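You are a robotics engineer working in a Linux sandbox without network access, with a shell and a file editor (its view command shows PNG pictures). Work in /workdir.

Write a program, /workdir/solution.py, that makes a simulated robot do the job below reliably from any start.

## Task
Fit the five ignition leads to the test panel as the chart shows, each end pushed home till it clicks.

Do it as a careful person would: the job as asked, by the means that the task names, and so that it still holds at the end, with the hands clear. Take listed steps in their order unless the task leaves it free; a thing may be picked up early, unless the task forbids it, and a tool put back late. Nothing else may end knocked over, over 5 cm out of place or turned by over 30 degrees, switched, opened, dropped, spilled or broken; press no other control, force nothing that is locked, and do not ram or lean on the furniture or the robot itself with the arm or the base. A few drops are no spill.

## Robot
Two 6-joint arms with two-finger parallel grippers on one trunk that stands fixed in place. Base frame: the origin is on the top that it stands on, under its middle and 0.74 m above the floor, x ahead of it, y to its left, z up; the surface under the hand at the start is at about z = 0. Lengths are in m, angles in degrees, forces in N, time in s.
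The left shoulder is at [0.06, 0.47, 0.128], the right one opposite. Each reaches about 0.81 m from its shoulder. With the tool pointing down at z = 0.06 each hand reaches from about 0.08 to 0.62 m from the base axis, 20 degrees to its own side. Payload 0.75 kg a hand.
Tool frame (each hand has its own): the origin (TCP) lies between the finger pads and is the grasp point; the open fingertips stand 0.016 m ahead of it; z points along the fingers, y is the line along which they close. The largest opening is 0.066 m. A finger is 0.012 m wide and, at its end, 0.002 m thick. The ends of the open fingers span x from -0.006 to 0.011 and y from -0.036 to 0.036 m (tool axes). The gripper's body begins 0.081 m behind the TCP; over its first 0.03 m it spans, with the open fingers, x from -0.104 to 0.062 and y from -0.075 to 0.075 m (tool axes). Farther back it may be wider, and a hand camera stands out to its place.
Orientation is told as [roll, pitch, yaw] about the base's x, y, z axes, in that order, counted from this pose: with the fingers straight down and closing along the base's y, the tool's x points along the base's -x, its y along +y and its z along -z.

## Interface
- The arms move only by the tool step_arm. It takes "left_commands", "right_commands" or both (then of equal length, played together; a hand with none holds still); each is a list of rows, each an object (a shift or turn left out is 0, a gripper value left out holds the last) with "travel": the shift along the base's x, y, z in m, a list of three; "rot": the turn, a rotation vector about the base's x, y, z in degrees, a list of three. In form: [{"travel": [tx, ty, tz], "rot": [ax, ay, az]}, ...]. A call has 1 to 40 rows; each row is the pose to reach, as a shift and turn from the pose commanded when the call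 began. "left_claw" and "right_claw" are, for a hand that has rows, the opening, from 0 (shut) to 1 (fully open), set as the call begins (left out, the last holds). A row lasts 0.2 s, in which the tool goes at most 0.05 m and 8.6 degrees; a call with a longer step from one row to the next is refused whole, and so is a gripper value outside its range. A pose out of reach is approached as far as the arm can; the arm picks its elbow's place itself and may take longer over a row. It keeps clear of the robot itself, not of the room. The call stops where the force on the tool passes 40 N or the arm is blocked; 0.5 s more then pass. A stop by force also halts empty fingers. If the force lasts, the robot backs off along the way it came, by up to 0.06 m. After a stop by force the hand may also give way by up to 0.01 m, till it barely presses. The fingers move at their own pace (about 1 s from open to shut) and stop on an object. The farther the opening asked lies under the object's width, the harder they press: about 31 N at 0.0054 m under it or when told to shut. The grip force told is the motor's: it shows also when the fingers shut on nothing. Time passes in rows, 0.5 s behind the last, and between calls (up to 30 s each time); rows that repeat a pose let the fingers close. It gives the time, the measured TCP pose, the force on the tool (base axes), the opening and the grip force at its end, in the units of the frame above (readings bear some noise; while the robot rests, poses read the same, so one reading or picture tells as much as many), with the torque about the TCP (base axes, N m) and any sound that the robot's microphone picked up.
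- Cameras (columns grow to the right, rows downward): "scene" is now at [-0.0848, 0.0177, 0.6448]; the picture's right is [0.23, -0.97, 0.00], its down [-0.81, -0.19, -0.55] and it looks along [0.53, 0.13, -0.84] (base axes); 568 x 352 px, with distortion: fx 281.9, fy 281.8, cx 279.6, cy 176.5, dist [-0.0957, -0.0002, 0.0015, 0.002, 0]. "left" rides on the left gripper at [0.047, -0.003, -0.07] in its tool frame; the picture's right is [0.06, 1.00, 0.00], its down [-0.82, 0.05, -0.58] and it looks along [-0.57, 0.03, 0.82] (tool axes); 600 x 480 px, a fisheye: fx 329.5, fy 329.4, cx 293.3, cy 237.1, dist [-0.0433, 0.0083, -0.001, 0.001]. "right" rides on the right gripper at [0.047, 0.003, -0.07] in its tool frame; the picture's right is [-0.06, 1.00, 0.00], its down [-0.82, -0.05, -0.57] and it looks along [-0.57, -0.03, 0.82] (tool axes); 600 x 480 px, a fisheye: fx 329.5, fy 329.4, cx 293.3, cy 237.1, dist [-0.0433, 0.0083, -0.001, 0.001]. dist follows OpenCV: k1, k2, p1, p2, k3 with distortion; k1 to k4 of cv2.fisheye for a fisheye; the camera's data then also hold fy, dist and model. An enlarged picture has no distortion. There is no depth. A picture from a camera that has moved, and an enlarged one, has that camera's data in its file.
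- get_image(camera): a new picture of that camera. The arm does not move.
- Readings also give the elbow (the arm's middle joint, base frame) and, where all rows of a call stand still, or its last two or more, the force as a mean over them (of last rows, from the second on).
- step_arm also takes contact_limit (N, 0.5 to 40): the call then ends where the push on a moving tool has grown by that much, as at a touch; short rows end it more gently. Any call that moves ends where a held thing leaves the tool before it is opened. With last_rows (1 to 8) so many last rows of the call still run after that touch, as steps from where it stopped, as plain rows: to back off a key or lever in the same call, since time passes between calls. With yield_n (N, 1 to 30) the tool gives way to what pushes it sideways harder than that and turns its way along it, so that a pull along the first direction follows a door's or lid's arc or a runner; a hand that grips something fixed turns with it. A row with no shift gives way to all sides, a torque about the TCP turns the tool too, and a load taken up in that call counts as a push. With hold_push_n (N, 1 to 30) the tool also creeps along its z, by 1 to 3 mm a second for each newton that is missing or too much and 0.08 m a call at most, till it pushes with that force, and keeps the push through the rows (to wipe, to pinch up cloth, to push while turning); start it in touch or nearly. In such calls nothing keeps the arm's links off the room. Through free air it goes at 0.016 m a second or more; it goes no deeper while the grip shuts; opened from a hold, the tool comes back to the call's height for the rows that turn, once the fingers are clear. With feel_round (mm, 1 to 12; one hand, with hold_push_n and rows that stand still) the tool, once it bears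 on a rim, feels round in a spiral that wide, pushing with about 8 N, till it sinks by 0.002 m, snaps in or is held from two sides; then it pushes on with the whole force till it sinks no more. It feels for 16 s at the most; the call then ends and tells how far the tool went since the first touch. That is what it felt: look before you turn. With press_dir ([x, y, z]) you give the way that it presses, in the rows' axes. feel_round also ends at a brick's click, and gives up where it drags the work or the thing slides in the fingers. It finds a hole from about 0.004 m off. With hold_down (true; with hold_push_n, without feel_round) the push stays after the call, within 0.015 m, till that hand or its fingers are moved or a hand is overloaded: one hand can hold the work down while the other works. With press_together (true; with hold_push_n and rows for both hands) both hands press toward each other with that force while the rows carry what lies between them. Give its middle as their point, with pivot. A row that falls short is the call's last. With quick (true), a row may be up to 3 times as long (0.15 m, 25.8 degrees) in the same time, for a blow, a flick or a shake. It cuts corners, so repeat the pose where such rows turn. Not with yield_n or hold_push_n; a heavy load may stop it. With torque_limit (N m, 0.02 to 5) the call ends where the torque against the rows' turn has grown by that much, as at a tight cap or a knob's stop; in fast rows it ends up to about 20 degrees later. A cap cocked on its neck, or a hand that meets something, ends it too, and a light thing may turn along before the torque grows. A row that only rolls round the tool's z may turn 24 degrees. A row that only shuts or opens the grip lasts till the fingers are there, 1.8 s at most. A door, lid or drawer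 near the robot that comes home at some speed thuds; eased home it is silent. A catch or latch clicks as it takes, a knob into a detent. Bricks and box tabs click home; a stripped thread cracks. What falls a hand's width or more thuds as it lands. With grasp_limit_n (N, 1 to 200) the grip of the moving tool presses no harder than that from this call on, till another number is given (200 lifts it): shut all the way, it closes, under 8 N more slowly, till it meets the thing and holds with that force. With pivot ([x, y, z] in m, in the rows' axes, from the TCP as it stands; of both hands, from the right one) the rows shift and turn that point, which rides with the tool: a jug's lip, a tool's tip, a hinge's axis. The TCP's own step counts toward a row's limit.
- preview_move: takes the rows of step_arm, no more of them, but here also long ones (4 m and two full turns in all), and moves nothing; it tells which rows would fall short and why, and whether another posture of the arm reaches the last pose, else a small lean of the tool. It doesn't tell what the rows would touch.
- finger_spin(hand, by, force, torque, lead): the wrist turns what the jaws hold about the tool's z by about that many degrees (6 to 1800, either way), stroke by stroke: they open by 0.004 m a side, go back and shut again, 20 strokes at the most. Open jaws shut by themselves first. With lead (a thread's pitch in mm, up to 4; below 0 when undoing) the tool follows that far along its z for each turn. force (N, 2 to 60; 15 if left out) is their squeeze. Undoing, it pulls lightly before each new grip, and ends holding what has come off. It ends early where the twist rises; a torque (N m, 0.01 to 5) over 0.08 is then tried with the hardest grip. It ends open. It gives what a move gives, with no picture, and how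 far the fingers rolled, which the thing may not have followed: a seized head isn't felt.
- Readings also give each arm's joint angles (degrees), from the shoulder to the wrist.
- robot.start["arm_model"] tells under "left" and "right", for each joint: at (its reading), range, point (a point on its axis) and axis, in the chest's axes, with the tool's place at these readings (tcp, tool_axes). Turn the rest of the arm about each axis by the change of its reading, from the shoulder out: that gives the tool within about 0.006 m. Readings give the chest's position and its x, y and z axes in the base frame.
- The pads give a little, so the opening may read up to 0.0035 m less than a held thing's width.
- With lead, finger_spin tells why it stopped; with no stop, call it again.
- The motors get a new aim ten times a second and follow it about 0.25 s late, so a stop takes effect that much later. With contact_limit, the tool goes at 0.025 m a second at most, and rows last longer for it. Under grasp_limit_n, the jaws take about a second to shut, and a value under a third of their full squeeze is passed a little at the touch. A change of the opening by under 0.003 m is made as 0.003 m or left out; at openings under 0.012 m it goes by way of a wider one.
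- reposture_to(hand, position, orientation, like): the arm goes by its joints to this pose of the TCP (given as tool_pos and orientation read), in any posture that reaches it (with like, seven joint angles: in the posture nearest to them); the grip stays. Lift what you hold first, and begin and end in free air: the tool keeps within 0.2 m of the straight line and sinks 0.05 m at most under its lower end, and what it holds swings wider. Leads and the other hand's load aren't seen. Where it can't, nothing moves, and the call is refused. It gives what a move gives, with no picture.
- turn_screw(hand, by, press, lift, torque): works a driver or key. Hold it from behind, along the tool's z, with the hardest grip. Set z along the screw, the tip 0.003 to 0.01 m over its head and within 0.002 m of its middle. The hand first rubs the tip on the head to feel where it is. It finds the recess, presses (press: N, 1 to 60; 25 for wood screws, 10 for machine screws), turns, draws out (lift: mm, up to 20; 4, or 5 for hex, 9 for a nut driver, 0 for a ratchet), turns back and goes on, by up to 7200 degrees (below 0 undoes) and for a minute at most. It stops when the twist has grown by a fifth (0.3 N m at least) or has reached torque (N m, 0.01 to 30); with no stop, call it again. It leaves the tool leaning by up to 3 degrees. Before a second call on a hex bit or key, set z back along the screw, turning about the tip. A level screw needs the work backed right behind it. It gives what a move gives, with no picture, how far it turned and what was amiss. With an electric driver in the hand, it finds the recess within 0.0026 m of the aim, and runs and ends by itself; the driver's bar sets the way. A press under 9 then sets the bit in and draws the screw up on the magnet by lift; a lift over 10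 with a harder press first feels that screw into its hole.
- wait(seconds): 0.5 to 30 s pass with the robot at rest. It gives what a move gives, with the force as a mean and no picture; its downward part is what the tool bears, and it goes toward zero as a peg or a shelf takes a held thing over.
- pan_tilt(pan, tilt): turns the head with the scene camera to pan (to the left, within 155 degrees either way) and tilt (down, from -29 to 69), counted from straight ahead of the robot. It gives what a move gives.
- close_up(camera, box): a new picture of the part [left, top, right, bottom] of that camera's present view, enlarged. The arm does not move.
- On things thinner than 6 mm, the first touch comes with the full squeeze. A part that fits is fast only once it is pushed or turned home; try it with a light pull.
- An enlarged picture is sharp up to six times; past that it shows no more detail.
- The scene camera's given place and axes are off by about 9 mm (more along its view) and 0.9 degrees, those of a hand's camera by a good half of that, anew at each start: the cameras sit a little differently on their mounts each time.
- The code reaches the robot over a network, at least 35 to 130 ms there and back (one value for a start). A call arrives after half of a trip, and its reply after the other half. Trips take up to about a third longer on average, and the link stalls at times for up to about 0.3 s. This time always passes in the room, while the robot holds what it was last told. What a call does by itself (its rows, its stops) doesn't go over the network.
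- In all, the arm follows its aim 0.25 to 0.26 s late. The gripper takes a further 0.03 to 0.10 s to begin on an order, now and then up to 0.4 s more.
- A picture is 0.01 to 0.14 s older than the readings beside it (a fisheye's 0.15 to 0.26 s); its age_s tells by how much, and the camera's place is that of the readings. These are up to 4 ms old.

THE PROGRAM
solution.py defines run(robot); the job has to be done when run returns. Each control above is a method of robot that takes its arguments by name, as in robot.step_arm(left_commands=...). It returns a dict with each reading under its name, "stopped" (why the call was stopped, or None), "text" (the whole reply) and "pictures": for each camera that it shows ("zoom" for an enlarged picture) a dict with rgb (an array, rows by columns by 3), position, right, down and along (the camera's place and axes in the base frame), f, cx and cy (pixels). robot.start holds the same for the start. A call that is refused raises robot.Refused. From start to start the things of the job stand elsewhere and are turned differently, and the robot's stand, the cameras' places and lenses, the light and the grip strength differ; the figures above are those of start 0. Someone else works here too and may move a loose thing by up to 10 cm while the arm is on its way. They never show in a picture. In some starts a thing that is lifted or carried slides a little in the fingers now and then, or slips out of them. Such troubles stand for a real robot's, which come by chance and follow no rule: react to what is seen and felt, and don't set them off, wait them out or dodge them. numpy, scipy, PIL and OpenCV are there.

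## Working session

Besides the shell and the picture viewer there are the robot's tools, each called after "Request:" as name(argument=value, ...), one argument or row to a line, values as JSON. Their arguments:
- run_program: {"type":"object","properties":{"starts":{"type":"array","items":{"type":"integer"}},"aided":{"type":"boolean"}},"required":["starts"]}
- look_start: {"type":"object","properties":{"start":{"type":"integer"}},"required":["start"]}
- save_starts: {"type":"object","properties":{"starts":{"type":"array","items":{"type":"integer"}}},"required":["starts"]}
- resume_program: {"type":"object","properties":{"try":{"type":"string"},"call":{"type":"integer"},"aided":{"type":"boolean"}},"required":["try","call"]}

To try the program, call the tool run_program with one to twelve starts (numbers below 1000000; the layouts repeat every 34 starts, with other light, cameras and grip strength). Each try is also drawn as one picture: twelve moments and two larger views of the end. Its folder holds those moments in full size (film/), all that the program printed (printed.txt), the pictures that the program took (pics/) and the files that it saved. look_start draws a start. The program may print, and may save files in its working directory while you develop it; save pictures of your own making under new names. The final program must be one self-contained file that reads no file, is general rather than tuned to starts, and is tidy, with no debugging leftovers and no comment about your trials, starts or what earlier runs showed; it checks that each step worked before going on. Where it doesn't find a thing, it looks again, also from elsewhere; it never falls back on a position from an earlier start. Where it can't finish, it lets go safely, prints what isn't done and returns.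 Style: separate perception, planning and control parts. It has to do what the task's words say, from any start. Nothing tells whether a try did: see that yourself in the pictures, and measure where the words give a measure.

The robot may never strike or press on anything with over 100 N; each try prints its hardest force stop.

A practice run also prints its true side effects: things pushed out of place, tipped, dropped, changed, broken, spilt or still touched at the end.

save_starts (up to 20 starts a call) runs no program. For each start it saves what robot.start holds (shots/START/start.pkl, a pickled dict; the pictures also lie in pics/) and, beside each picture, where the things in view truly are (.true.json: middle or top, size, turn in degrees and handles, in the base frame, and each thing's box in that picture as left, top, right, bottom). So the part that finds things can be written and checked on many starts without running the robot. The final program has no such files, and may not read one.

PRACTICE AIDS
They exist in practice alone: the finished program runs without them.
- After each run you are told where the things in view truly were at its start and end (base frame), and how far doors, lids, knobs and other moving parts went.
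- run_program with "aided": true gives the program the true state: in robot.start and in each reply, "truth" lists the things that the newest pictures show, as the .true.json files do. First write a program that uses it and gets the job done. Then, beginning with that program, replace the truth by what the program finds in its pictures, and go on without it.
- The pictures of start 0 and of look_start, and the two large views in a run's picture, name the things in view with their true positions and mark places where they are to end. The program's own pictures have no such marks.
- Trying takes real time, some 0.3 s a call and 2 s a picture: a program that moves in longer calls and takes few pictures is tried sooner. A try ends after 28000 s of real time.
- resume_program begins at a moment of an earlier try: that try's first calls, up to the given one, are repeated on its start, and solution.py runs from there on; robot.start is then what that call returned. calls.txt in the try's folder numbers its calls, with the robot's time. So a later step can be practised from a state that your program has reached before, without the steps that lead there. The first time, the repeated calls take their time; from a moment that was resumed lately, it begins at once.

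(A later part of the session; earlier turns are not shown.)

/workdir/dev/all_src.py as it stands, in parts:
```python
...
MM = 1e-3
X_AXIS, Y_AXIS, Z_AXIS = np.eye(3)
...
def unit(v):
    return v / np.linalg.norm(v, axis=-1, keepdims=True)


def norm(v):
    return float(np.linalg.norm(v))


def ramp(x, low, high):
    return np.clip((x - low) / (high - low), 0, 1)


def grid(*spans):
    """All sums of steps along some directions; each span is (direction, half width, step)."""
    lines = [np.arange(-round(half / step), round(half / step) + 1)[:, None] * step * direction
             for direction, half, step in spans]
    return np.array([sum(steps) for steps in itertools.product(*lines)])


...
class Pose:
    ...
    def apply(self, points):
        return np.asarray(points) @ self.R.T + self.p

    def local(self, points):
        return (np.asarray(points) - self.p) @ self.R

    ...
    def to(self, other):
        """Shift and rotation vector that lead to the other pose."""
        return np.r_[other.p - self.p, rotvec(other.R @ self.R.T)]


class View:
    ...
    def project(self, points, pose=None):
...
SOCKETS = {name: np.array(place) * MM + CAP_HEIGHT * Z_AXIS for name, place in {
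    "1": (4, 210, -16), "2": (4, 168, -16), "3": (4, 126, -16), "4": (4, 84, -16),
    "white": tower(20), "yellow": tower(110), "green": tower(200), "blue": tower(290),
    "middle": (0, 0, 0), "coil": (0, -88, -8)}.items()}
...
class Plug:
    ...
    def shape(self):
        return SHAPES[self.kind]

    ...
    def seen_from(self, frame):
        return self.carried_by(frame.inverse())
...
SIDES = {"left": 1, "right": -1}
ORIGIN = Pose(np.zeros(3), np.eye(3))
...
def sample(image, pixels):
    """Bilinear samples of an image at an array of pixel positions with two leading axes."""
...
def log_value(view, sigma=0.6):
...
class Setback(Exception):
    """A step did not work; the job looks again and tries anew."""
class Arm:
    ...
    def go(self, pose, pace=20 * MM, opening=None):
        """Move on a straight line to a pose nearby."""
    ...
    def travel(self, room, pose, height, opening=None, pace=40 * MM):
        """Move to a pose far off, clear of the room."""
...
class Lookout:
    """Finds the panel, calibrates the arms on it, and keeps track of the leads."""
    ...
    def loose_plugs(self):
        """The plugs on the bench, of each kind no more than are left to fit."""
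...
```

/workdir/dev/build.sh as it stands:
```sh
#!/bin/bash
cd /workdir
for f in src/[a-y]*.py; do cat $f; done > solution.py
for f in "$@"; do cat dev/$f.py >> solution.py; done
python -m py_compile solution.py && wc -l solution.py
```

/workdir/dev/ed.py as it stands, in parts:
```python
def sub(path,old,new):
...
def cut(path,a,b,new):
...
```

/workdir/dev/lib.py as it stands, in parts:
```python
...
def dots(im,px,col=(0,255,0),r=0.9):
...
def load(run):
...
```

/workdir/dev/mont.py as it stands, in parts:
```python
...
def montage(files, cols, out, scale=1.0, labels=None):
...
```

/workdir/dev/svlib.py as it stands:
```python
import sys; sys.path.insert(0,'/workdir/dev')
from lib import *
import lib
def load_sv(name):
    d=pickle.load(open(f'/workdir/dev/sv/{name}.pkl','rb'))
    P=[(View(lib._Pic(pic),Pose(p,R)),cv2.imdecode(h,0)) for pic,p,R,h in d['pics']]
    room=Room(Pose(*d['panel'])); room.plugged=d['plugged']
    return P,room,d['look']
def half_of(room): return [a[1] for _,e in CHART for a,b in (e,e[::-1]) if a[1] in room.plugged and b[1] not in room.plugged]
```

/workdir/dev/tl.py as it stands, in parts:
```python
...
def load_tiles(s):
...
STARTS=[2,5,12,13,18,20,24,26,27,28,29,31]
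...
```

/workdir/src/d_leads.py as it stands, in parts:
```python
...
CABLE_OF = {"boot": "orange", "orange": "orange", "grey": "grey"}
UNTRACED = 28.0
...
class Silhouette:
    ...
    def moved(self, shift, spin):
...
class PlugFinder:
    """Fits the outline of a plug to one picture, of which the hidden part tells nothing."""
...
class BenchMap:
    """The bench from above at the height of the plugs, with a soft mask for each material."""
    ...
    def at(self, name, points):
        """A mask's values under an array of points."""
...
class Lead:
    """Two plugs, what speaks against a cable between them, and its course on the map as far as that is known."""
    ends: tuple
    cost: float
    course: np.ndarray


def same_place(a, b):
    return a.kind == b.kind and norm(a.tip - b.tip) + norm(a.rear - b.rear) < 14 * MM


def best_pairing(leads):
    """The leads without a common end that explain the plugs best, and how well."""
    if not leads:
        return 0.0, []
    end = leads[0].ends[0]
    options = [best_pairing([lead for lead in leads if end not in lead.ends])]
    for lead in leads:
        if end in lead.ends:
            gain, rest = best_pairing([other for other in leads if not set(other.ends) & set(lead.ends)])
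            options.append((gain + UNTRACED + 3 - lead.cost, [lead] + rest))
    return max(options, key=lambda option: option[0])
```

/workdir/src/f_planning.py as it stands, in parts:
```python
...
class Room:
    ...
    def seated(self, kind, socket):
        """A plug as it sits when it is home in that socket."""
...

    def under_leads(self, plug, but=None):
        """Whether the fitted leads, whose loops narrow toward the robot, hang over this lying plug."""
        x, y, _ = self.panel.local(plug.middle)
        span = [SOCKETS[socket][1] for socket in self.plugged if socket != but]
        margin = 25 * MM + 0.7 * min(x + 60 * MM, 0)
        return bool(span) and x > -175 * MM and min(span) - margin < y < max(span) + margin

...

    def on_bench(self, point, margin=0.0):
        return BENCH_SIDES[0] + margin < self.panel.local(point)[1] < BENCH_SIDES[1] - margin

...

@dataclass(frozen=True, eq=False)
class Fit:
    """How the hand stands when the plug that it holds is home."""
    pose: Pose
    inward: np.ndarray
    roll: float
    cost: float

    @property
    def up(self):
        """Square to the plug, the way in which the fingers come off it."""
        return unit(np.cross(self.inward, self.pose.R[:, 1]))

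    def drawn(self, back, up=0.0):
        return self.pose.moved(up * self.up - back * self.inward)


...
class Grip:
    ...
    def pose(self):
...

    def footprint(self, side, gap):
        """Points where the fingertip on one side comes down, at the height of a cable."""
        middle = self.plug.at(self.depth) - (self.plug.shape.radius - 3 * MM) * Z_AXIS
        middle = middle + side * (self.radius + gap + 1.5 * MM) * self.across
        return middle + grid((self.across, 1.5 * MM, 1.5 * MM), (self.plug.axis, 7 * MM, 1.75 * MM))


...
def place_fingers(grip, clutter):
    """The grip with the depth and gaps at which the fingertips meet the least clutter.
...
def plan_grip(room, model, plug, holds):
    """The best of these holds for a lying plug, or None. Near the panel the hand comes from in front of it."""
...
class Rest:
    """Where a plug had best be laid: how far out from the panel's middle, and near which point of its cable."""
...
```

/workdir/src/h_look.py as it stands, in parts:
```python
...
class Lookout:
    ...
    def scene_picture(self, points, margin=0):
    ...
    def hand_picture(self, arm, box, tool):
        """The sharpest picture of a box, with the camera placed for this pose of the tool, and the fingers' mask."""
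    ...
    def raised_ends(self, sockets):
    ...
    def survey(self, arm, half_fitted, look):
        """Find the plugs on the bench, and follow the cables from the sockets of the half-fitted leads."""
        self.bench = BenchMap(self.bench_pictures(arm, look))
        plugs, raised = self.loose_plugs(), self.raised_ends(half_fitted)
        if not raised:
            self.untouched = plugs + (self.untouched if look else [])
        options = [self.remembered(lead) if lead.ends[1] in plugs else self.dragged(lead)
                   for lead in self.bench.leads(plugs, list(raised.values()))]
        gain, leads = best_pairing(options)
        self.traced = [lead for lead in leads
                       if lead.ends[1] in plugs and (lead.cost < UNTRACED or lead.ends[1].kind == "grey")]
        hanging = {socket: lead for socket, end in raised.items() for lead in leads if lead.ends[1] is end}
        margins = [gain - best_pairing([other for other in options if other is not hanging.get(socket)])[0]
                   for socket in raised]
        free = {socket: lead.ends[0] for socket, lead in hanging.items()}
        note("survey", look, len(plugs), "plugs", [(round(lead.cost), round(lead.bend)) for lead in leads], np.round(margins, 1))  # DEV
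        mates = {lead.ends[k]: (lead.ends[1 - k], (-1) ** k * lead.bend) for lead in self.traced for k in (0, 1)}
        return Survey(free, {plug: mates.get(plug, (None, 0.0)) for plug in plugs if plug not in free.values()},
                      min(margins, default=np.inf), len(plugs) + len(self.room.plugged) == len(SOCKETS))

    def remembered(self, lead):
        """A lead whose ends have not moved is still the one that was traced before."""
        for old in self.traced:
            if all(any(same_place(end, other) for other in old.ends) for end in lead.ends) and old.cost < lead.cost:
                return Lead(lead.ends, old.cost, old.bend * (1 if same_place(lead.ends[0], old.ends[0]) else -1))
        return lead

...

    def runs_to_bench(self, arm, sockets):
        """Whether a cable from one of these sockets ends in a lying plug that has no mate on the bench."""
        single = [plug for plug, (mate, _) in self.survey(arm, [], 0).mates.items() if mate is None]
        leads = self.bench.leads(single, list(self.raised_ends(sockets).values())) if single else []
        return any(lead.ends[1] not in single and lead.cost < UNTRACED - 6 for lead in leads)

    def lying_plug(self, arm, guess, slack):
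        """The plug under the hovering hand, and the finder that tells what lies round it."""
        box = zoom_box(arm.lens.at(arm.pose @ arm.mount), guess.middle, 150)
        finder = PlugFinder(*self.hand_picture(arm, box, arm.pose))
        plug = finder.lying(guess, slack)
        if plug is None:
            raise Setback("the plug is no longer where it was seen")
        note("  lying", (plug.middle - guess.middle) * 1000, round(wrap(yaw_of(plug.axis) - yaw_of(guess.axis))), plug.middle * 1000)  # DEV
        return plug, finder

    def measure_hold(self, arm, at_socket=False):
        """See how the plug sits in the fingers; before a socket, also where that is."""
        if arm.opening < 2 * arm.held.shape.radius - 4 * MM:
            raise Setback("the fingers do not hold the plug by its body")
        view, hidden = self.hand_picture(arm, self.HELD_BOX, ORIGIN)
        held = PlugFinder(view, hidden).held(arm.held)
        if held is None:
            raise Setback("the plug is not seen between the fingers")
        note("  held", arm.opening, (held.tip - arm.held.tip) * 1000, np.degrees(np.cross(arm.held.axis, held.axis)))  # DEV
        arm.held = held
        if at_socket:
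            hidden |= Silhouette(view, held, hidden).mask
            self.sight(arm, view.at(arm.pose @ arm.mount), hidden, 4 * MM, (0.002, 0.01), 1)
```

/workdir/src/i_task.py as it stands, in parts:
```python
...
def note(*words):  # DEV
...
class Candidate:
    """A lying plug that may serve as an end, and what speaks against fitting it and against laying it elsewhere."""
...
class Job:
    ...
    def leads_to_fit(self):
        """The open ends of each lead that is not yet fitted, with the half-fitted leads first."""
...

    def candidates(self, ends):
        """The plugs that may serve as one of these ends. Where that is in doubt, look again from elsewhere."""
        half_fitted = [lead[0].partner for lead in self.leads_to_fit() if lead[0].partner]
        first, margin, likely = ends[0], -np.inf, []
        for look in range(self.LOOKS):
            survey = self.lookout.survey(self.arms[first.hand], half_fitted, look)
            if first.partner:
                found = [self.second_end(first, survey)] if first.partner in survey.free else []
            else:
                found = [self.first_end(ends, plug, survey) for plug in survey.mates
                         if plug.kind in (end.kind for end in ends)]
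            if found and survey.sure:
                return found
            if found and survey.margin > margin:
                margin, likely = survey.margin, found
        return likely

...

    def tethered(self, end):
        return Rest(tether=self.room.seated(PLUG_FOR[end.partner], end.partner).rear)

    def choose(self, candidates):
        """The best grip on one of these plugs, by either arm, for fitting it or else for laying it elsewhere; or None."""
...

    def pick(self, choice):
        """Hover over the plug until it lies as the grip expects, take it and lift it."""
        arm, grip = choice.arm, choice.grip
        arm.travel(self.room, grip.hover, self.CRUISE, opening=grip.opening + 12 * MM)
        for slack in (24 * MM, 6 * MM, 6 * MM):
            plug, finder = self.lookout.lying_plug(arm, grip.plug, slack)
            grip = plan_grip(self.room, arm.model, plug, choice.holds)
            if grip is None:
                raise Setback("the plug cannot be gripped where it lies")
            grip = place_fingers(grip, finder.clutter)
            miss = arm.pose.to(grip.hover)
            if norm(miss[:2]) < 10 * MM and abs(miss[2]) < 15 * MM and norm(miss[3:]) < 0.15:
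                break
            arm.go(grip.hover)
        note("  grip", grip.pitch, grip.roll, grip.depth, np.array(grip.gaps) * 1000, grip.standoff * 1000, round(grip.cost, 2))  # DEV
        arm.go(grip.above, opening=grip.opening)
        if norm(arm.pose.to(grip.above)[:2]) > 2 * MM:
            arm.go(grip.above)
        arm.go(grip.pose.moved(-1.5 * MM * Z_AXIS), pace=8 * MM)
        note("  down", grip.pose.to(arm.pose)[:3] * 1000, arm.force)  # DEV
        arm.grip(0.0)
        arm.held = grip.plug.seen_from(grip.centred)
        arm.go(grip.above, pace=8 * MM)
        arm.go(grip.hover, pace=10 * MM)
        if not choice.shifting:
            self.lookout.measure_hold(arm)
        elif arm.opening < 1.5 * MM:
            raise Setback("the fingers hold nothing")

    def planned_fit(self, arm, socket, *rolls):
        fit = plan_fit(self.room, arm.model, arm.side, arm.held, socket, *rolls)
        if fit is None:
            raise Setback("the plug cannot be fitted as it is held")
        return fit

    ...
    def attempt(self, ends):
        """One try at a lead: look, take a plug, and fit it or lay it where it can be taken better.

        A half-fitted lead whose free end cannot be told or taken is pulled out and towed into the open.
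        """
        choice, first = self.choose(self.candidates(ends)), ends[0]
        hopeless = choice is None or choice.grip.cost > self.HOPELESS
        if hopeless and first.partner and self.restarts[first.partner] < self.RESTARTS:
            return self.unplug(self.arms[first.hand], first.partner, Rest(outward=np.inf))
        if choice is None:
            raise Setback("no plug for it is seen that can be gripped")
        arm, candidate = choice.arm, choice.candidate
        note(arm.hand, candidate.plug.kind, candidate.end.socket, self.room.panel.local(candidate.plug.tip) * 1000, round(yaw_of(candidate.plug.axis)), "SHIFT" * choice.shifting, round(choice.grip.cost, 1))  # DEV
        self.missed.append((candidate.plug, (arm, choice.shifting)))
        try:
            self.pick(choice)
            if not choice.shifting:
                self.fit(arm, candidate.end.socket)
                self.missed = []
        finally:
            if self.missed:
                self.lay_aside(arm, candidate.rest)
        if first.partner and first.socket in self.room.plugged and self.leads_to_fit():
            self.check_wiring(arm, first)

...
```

```bash
cd /workdir; cat > dev/e14.py <<'EOF'
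from ed import *
D,F,H,I='src/d_leads.py','src/f_planning.py','src/h_look.py','src/i_task.py'
sub(D,'''    course: np.ndarray

''','''    course: np.ndarray

    @property
    def parts(self):
        """The middle lines of its plugs' bodies and of its cable."""
        return [np.linspace(end.at(end.shape.nose), end.rear, 9)[:, :2] for end in self.ends] + [self.course]


def crossings(first, second):
    """The pairs of indices at which two lines of points cross."""

    def sides(points, others):
        return np.einsum("ik,ijk->ij", np.diff(points, axis=0)[:, ::-1] * [1, -1], others - points[:-1, None]) > 0

    if not len(first) or not len(second):
        return []
    return np.argwhere(np.diff(sides(first, second)) & np.diff(sides(second, first)).T)


def roughness(view, points, index):
    """The sharpest step in brightness on the smoothest way along a line; an edge across it shows what lies on top."""
    stretch = points[max(index - 3, 0):index + 5]
    middle = np.polyval(np.polyfit(np.linspace(-1, 1, len(stretch)), stretch, 2),
                        np.linspace(-0.85, 0.85, 8 * len(stretch))[:, None])
    across = unit(np.gradient(middle, axis=0))[:, ::-1] * [1, -1]
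    ways = np.insert(middle + np.linspace(-2.5, 2.5, 11)[:, None, None] * MM * across, 2, BenchMap.LEVEL, axis=2)
    profiles = sample(log_value(view), view.project(ways))
    return np.abs(profiles[:, 3:] - profiles[:, :-3]).max(1).min() + 0.01

''')
cut(F,'    def under_leads','    def on_bench','''    def under_leads(self, plug, margin, but=None):
        """Whether the fitted leads, whose loops narrow toward the robot, hang over this lying plug."""
        x, y, _ = self.panel.local(plug.middle)
        span = [SOCKETS[socket][1] for socket in self.plugged if socket != but]
        margin += 0.7 * min(x + 60 * MM, 0)
        return bool(span) and x > -175 * MM and min(span) - margin < y < max(span) + margin

    def swept(self, lead, socket, points):
        """The share of these points that a lead is dragged over on its way to the socket."""
        goal = self.panel.apply(SOCKETS[socket] - 0.12 * X_AXIS)[:2]
        hull = cv2.convexHull(np.vstack([*lead.parts, goal]).astype(np.float32))
        return np.mean([cv2.pointPolygonTest(hull, point, False) > 0 for point in points.tolist()])

''')
sub(F,'''    @property
    def radius(self):
        return 5 * MM if self.depth > self.plug.shape.length else self.plug.shape.radius
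''','''    @property
    def by_cable(self):
        return self.depth > self.plug.shape.length

    @property
    def radius(self):
        return 5 * MM if self.by_cable else self.plug.shape.radius
''')
sub(F,'''    def footprint(self, side, gap):''','''    def holds(self, opening):
        """Whether shut fingers that stand this wide have what they were meant to take, and nothing else."""
        return 1.5 * MM < opening < 7 * MM if self.by_cable else -4 * MM < opening - 2 * self.radius < 0.5 * MM

    def footprint(self, side, gap):''')

cut(H,'@dataclass\nclass Survey','    @property\n    def doubtful','''@dataclass
class Survey:
    """The plugs on the bench."""
    free: dict          # the free end for each socket that holds a half-fitted lead
    leads: list         # the leads that lie there with both ends
    single: list        # the plugs whose other end is not known
    margin: float       # by how much the free ends are likelier than any others
    complete: bool      # whether as many plugs are seen as are left

''')
cut(H,'        note("survey", look','    def remembered','''        placed = {*free.values(), *(end for lead in self.traced for end in lead.ends)}
        note("survey", look, len(plugs), "plugs", [round(lead.cost) for lead in leads], np.round(margins, 1))  # DEV
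        return Survey(free, self.traced, [plug for plug in plugs if plug not in placed],
                      min(margins, default=np.inf), len(plugs) + len(self.room.plugged) == len(SOCKETS))

''')
sub(H,'''return Lead(lead.ends, old.cost, old.bend * (1 if same_place(lead.ends[0], old.ends[0]) else -1))''','''return replace(old, ends=lead.ends)''')
cut(H,'    def runs_to_bench','    def lying_plug','''    def undermost(self, leads):
        """Those of the leads that another one lies on."""
        found = []
        for lead, other in itertools.combinations(leads, 2):
            evidence = 0.0
            for first, second in itertools.product(lead.parts, other.parts):
                for i, j in crossings(first, second)[:2]:
                    view = self.scene_picture(np.r_[first[i], 0] + grid((X_AXIS, 0.07, 0.07), (Y_AXIS, 0.07, 0.07)))
                    evidence += np.clip(np.log(roughness(view, first, i) / roughness(view, second, j)), -1, 1)
            if evidence: note("  crossing", self.room.panel.local(lead.ends[0].tip)[:2] * 1000, self.room.panel.local(other.ends[0].tip)[:2] * 1000, round(evidence, 1))  # DEV
            if abs(evidence) > 0.4:
                found.append(lead if evidence > 0 else other)
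        return found

    def runs_to_bench(self, arm, sockets):
        """Whether the cables from both of these sockets end in lying plugs that have no mate on the bench."""
        single, raised = self.survey(arm, [], 0).single, list(self.raised_ends(sockets).values())
        leads = best_pairing([lead for lead in self.bench.leads(single, raised) if lead.ends[1] in raised])[1] if single else []
        return len(leads) == 2 and min(lead.cost for lead in leads) < UNTRACED - 10

''')
cut(H,'    def measure_hold','        note("  held"','''    def measure_hold(self, arm, at_socket=False):
        """See how the plug sits in the fingers, if need be from higher up; before a socket, also where that is."""
        if arm.opening < 2 * arm.held.shape.radius - 4 * MM:
            raise Setback("the fingers do not hold the plug by its body")
        for lift in (0, 20 * MM, 20 * MM):
            if lift:
                arm.go(arm.pose.moved(lift * Z_AXIS))
            view, hidden = self.hand_picture(arm, self.HELD_BOX, ORIGIN)
            held = PlugFinder(view, hidden).held(arm.held)
            if held is not None:
                break
        else:
            raise Setback("the plug is not seen between the fingers")
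''')

cut(I,'    def candidates','    def tethered','''    def clearest_survey(self, end):
        """Look at the bench, and from elsewhere too as long as it is in doubt which plugs belong together."""
        half_fitted = [lead[0].partner for lead in self.leads_to_fit() if lead[0].partner]
        surveys = []
        for look in range(self.LOOKS):
            survey = self.lookout.survey(self.arms[end.hand], half_fitted, look)
            if survey.sure if end.partner else survey.complete and not survey.single:
                return survey
            surveys.append(survey)
        return max(surveys, key=lambda survey: survey.margin if end.partner else 3 * len(survey.leads) + len(survey.single))

    def candidates(self, ends):
        """The plugs that may serve as one of these ends."""
        first, survey = ends[0], self.clearest_survey(ends[0])
        if first.partner:
            return [self.second_end(first, survey)] if first.partner in survey.free else []
        leads = [lead for lead in survey.leads if CABLE_OF[lead.ends[0].kind] == CABLE_OF[first.kind]]
        under = self.lookout.undermost(leads)
        found = [self.first_end(ends, plug, None, 2.0) for plug in survey.single if CABLE_OF[plug.kind] == CABLE_OF[first.kind]]
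        for lead in leads:
            swept = sum(self.room.swept(lead, first.socket, np.vstack(other.parts)) for other in leads if other is not lead)
            tangle = 10 * (lead in under) + 3 * ramp(swept, 0.05, 0.3)
            found += [self.first_end(ends, plug, mate, tangle) for plug, mate in (lead.ends, lead.ends[::-1])]
        return found

    def first_end(self, ends, plug, mate, tangle):
        """Leads are taken from the proper hand's side: first those before the panel, and such as drag no other along.

        A lead is begun at the end that leaves the other trailing outward, clear of the fitted leads.
        If it lies badly for that, it is towed outward by the trailing end.
        """
        room, side = self.room, SIDES[ends[0].hand]
        end = next(end for end in ends if end.kind == plug.kind)
        both = [plug] if mate is None else [plug, mate]
        outward = [room.outward(each.middle, side) for each in both]
        cost = tangle + 8 * abs(min(outward)) + 20 * (max(outward) < -0.05) + 6 * (not any(map(room.in_front, both)))
        covered = any(room.under_leads(each, 25 * MM) for each in both)
        inner = mate is None or side * (mate.middle - plug.middle) @ (np.cross(Z_AXIS, plug.axis) + 0.7 * Y_AXIS) > 0
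        if not inner if plug.kind == "grey" else end is not ends[0]:
            reach = max(outward) + (0.25 if covered or mate is None else 0.13)
            return Candidate(end, plug, cost + np.array([14, 4]), Rest(reach))
        socket = room.outward(room.seated(end.kind, end.socket).tip, side)
        cramped = covered or not inner or mate is not None and outward[1] < socket + 30 * MM
        return Candidate(end, plug, cost + np.array([8, 9] if cramped else [0, 6]), Rest(tether=mate and mate.rear))

    def second_end(self, end, survey):
        plug = survey.free[end.partner]
        cost = self.HOPELESS * (survey.doubtful or self.room.under_leads(plug, 10 * MM, but=end.partner))
        return Candidate(end, plug, cost + np.array([0, 5]), self.tethered(end))

''')
cut(I,'    def pick(self, choice):','    def planned_fit','''    def approach(self, choice):
        """Hover over the plug until it lies as the grip expects; returns the grip as it is then."""
        arm, grip = choice.arm, choice.grip
        arm.travel(self.room, grip.hover, self.CRUISE, opening=grip.opening + 12 * MM)
        for slack in (24 * MM, 6 * MM, 6 * MM):
            plug, finder = self.lookout.lying_plug(arm, grip.plug, slack)
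            grip = plan_grip(self.room, arm.model, plug, choice.holds)
            if grip is None:
                raise Setback("the plug cannot be gripped where it lies")
            grip = place_fingers(grip, finder.clutter)
            miss = arm.pose.to(grip.hover)
            if norm(miss[:2]) < 10 * MM and abs(miss[2]) < 15 * MM and norm(miss[3:]) < 0.15:
                break
            arm.go(grip.hover)
        note("  grip", grip.pitch, grip.roll, grip.depth, np.array(grip.gaps) * 1000, grip.standoff * 1000, round(grip.cost, 2))  # DEV
        return grip

    def pick(self, arm, grip):
        """Take the plug and lift it. Anything else that the fingers catch is let go on the spot."""
        arm.go(grip.above, opening=grip.opening)
        if norm(arm.pose.to(grip.above)[:2]) > 2 * MM:
            arm.go(grip.above)
        arm.go(grip.pose.moved(-1.5 * MM * Z_AXIS), pace=8 * MM)
        note("  down", grip.pose.to(arm.pose)[:3] * 1000, arm.force)  # DEV
        arm.grip(0.0)
        note("  shut", arm.opening)  # DEV
        if grip.holds(arm.opening):
            arm.held = grip.plug.seen_from(grip.centred)
        else:
            arm.grip(grip.opening + 4 * MM)
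        arm.go(grip.above, pace=8 * MM)
        arm.go(grip.hover, pace=10 * MM)
        if arm.held is None or not grip.holds(arm.opening):
            arm.held = None
            raise Setback("the fingers have not caught the plug alone")

''')
sub(I,'''            self.pick(choice)
            if not choice.shifting:
''','''            self.pick(arm, self.approach(choice))
            if not choice.shifting:
                self.lookout.measure_hold(arm)
''')
sub(I,'Rest(outward=np.inf)','Rest(outward=0.38)')
EOF
python dev/e14.py && grep -n "def let_go" -A8 src/i_task.py; cat > dev/ov3.py <<'EOF'
from tl import *
import lib
lib.note=lambda *w: print('   ',*w)
class R: 
    start=pickle.load(open('/workdir/shots/0/start.pkl','rb'))
for s in STARTS:
    P,room,Z=load_tiles(s); job=Job(R); job.room=job.lookout.room=room; L=job.lookout; job.LOOKS=1
    L.bench_pictures=lambda arm,look:P
    L.scene_picture=lambda pts,margin=0: min(Z,key=lambda z:norm(z[0]-pts.mean(0)[:2]))[1]
    print(s)
    C=job.candidates(job.leads_to_fit()[0])
    print('   ',[(c.plug.kind[0],*np.round(room.panel.local(c.plug.tip)[:2]*1000).astype(int).tolist(),round(float(c.costs.min()),1)) for c in C if c.costs.min()<28 and c.plug.kind=='boot'])
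    ch=job.choose(C); print('    ->',ch.arm.hand,ch.candidate.plug.kind,room.panel.local(ch.candidate.plug.tip)[:2]*1000,ch.shifting,round(ch.grip.cost,1))
EOF
cd dev; python ov3.py
```

```text
273:    def let_go(self, arm):
274-        arm.held = None
275-        arm.grip(30 * MM)
276-        if arm.pose.p[2] < HOVER:
277-            arm.go(arm.pose.moved(25 * MM * Z_AXIS), pace=12 * MM)
278-
279-    def lay_aside(self, arm, rest):
280-        """Leave the hand empty, whatever it holds."""
281-        try:
2
    survey 0 8 plugs [6, 3, 2] []
      crossing [-26.6  243.15] [118.82 383.89] 1.6
    [('b', -27, 243, 18.7), ('b', 119, 384, 11.5)]
    -> left boot [118.82 383.89] 0 11.5
5
    survey 0 10 plugs [3, 2, 2, 4, 5] []
      crossing [ 66.76 480.8 ] [119.1  391.31] 2.0
    [('b', -61, 211, 1.3), ('b', 67, 481, 22.3), ('b', 119, 391, 11.8)]
    -> left boot [-61.41 211.37] 0 1.3
12
    survey 0 10 plugs [2, 3, 2, 3, 19] []
      crossing [ 62.33 362.44] [-48.32 348.72] 0.9
    [('b', 62, 362, 21.4), ('b', 167, 305, 8.0), ('b', -48, 349, 11.5)]
    -> left boot [167.1  305.21] 0 9.0
13
    survey 0 10 plugs [2, 2, 2, 2, 3] []
      crossing [ 42.18 264.28] [ 28.71 362.01] 2.0
    [('b', 98, 440, 12.3), ('b', 42, 264, 20.2), ('b', 29, 362, 11.5)]
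    -> left boot [ 28.71 362.01] 0 12.2
18
    survey 0 10 plugs [8, 4, 3, 3, 17] []
    [('b', -7, 203, 1.1), ('b', 172, 421, 11.8), ('b', 164, 312, 11.1)]
    -> left boot [ -7.49 203.18] 0 1.1
20
    survey 0 10 plugs [3, 3, 3, 3, 3] []
      crossing [ 65.03 456.49] [121.41 338.08] 2.0
    [('b', 65, 456, 22.0), ('b', 0, 234, 1.4), ('b', 121, 338, 11.4)]
    -> left boot [  0.13 234.18] 0 1.4
24
    survey 0 10 plugs [3, 3, 3, 3, 10] []
      crossing [-110.18  244.39] [ 62.8  381.87] 1.0
    [('b', -110, 244, 18.2), ('b', 159, 381, 10.2), ('b', 63, 382, 11.4)]
    -> left boot [158.7  381.29] 0 10.2
26
    survey 0 10 plugs [2, 7, 3, 3, 5] []
      crossing [-27.39 281.45] [ 67.27 305.48] -1.0
    [('b', -27, 281, 10.6), ('b', 67, 305, 20.3), ('b', 151, 369, 11.7)]
    -> left boot [-27.39 281.45] 0 11.8
27
    survey 0 10 plugs [2, 3, 3, 3, 4] []
      crossing [166.04 501.39] [ 96.72 387.29] 0.7
      crossing [ 96.72 387.29] [ 80.36 259.92] 0.8
    [('b', 166, 501, 22.4), ('b', 97, 387, 21.6), ('b', 80, 260, 10.7)]
    -> left boot [ 80.36 259.92] 0 14.8
28
    survey 0 10 plugs [2, 3, 3, 2, 12] []
      crossing [ 48.23 268.35] [155.44 403.18] 2.0
    [('b', 48, 268, 20.9), ('b', 21, 524, 12.6), ('b', 155, 403, 11.6)]
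    -> left boot [155.44 403.18] 0 11.6
29
    survey 0 10 plugs [2, 2, 2, 4, 5] []
      crossing [ 30.97 275.08] [ 76.12 409.41] 2.0
      crossing [ 30.97 275.08] [-82.83 362.43] 2.2
    [('b', 31, 275, 20.9), ('b', 76, 409, 11.8), ('b', -83, 362, 11.5)]
    -> left boot [ 76.12 409.41] 0 11.8
31
    survey 0 10 plugs [2, 3, 2, 28, 5] []
    [('b', 77, 292, 9.9), ('b', 79, 362, 8.3), ('b', 99, 507, 12.7)]
    -> left boot [ 79.35 362.45] 0 10.2
```

```bash
cd /workdir; cat > dev/ov4.py <<'EOF'
from tl import *
ims=[];lab=[]
for s,k in ((18,0),(18,1),(24,1),(29,0),(27,1),(12,1)):
    P,room,Z=load_tiles(s); B=BenchMap(P); L=Lookout(None,{}); L.room=room; L.bench=B
    leads=best_pairing(B.leads(L.loose_plugs(),[]))[1]
    v=Z[k][1]; im=v.rgb[:,:,::-1].copy()
    for l,c in zip(leads,((255,0,0),(0,255,0),(0,0,0),(255,255,0),(255,0,255))):
        dots(im,v.project(np.insert(np.vstack(l.parts),2,0.007,axis=1)),c,1.5)
    ims.append(im[:, :480]); lab.append(s)
montage(ims,3,'/workdir/view/m1.png',1.0,lab)
EOF
cd dev; python ov4.py
```

```text
(no output)
```

View /workdir/view/m1.png

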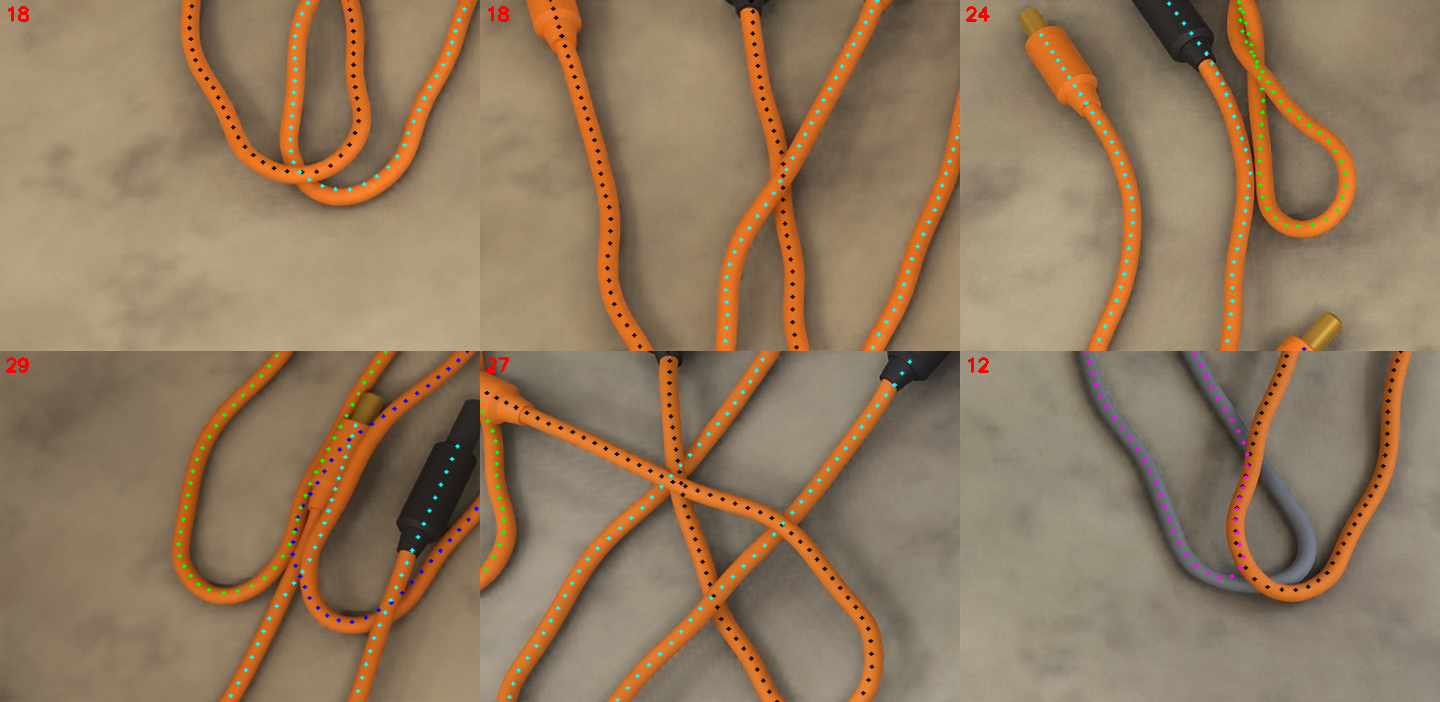

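```bash
cd /workdir; grep -n "bend\b\|mates\|in_wake" src/h_look.py src/i_task.py src/f_planning.py; dev/build.sh logproxy; cat > dev/names.py <<'EOF'
import ast,builtins,sys,collections,re
src=open(sys.argv[1] if len(sys.argv)>1 else '/workdir/solution.py').read(); tree=ast.parse(src)
defined={n.name for n in ast.walk(tree) if isinstance(n,(ast.FunctionDef,ast.ClassDef))}|{n.id for n in ast.walk(tree) if isinstance(n,ast.Name) and isinstance(n.ctx,ast.Store)}|{n.arg for n in ast.walk(tree) if isinstance(n,ast.arg)}|{(a.asname or a.name) for n in ast.walk(tree) if isinstance(n,(ast.Import,ast.ImportFrom)) for a in n.names}|{n.name for n in ast.walk(tree) if isinstance(n,ast.ExceptHandler)}
used={n.id for n in ast.walk(tree) if isinstance(n,ast.Name) and isinstance(n.ctx,ast.Load)}
attrs={n.attr for n in ast.walk(tree) if isinstance(n,ast.Attribute) and isinstance(n.ctx,ast.Load)}
stored={n.attr for n in ast.walk(tree) if isinstance(n,ast.Attribute) and isinstance(n.ctx,ast.Store)}
print('undefined',used-defined-set(dir(builtins)))
print('unused',sorted(x for x in (defined|stored)-used-attrs if x and not x.startswith('_')))
print('long',[(i+1,len(l)) for i,l in enumerate(src.splitlines()) if len(l)>120 and '# DEV' not in l])
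EOF
python dev/names.py; cp -r src dev/src031
```

```text
2295 solution.py
undefined set()
unused []
long [(717, 121), (768, 122), (1367, 121), (1533, 121), (1549, 124), (1661, 121), (1851, 128), (1942, 121), (1954, 124), (1963, 128), (1965, 124), (1999, 122), (2008, 127), (2013, 126), (2295, 148)]
```

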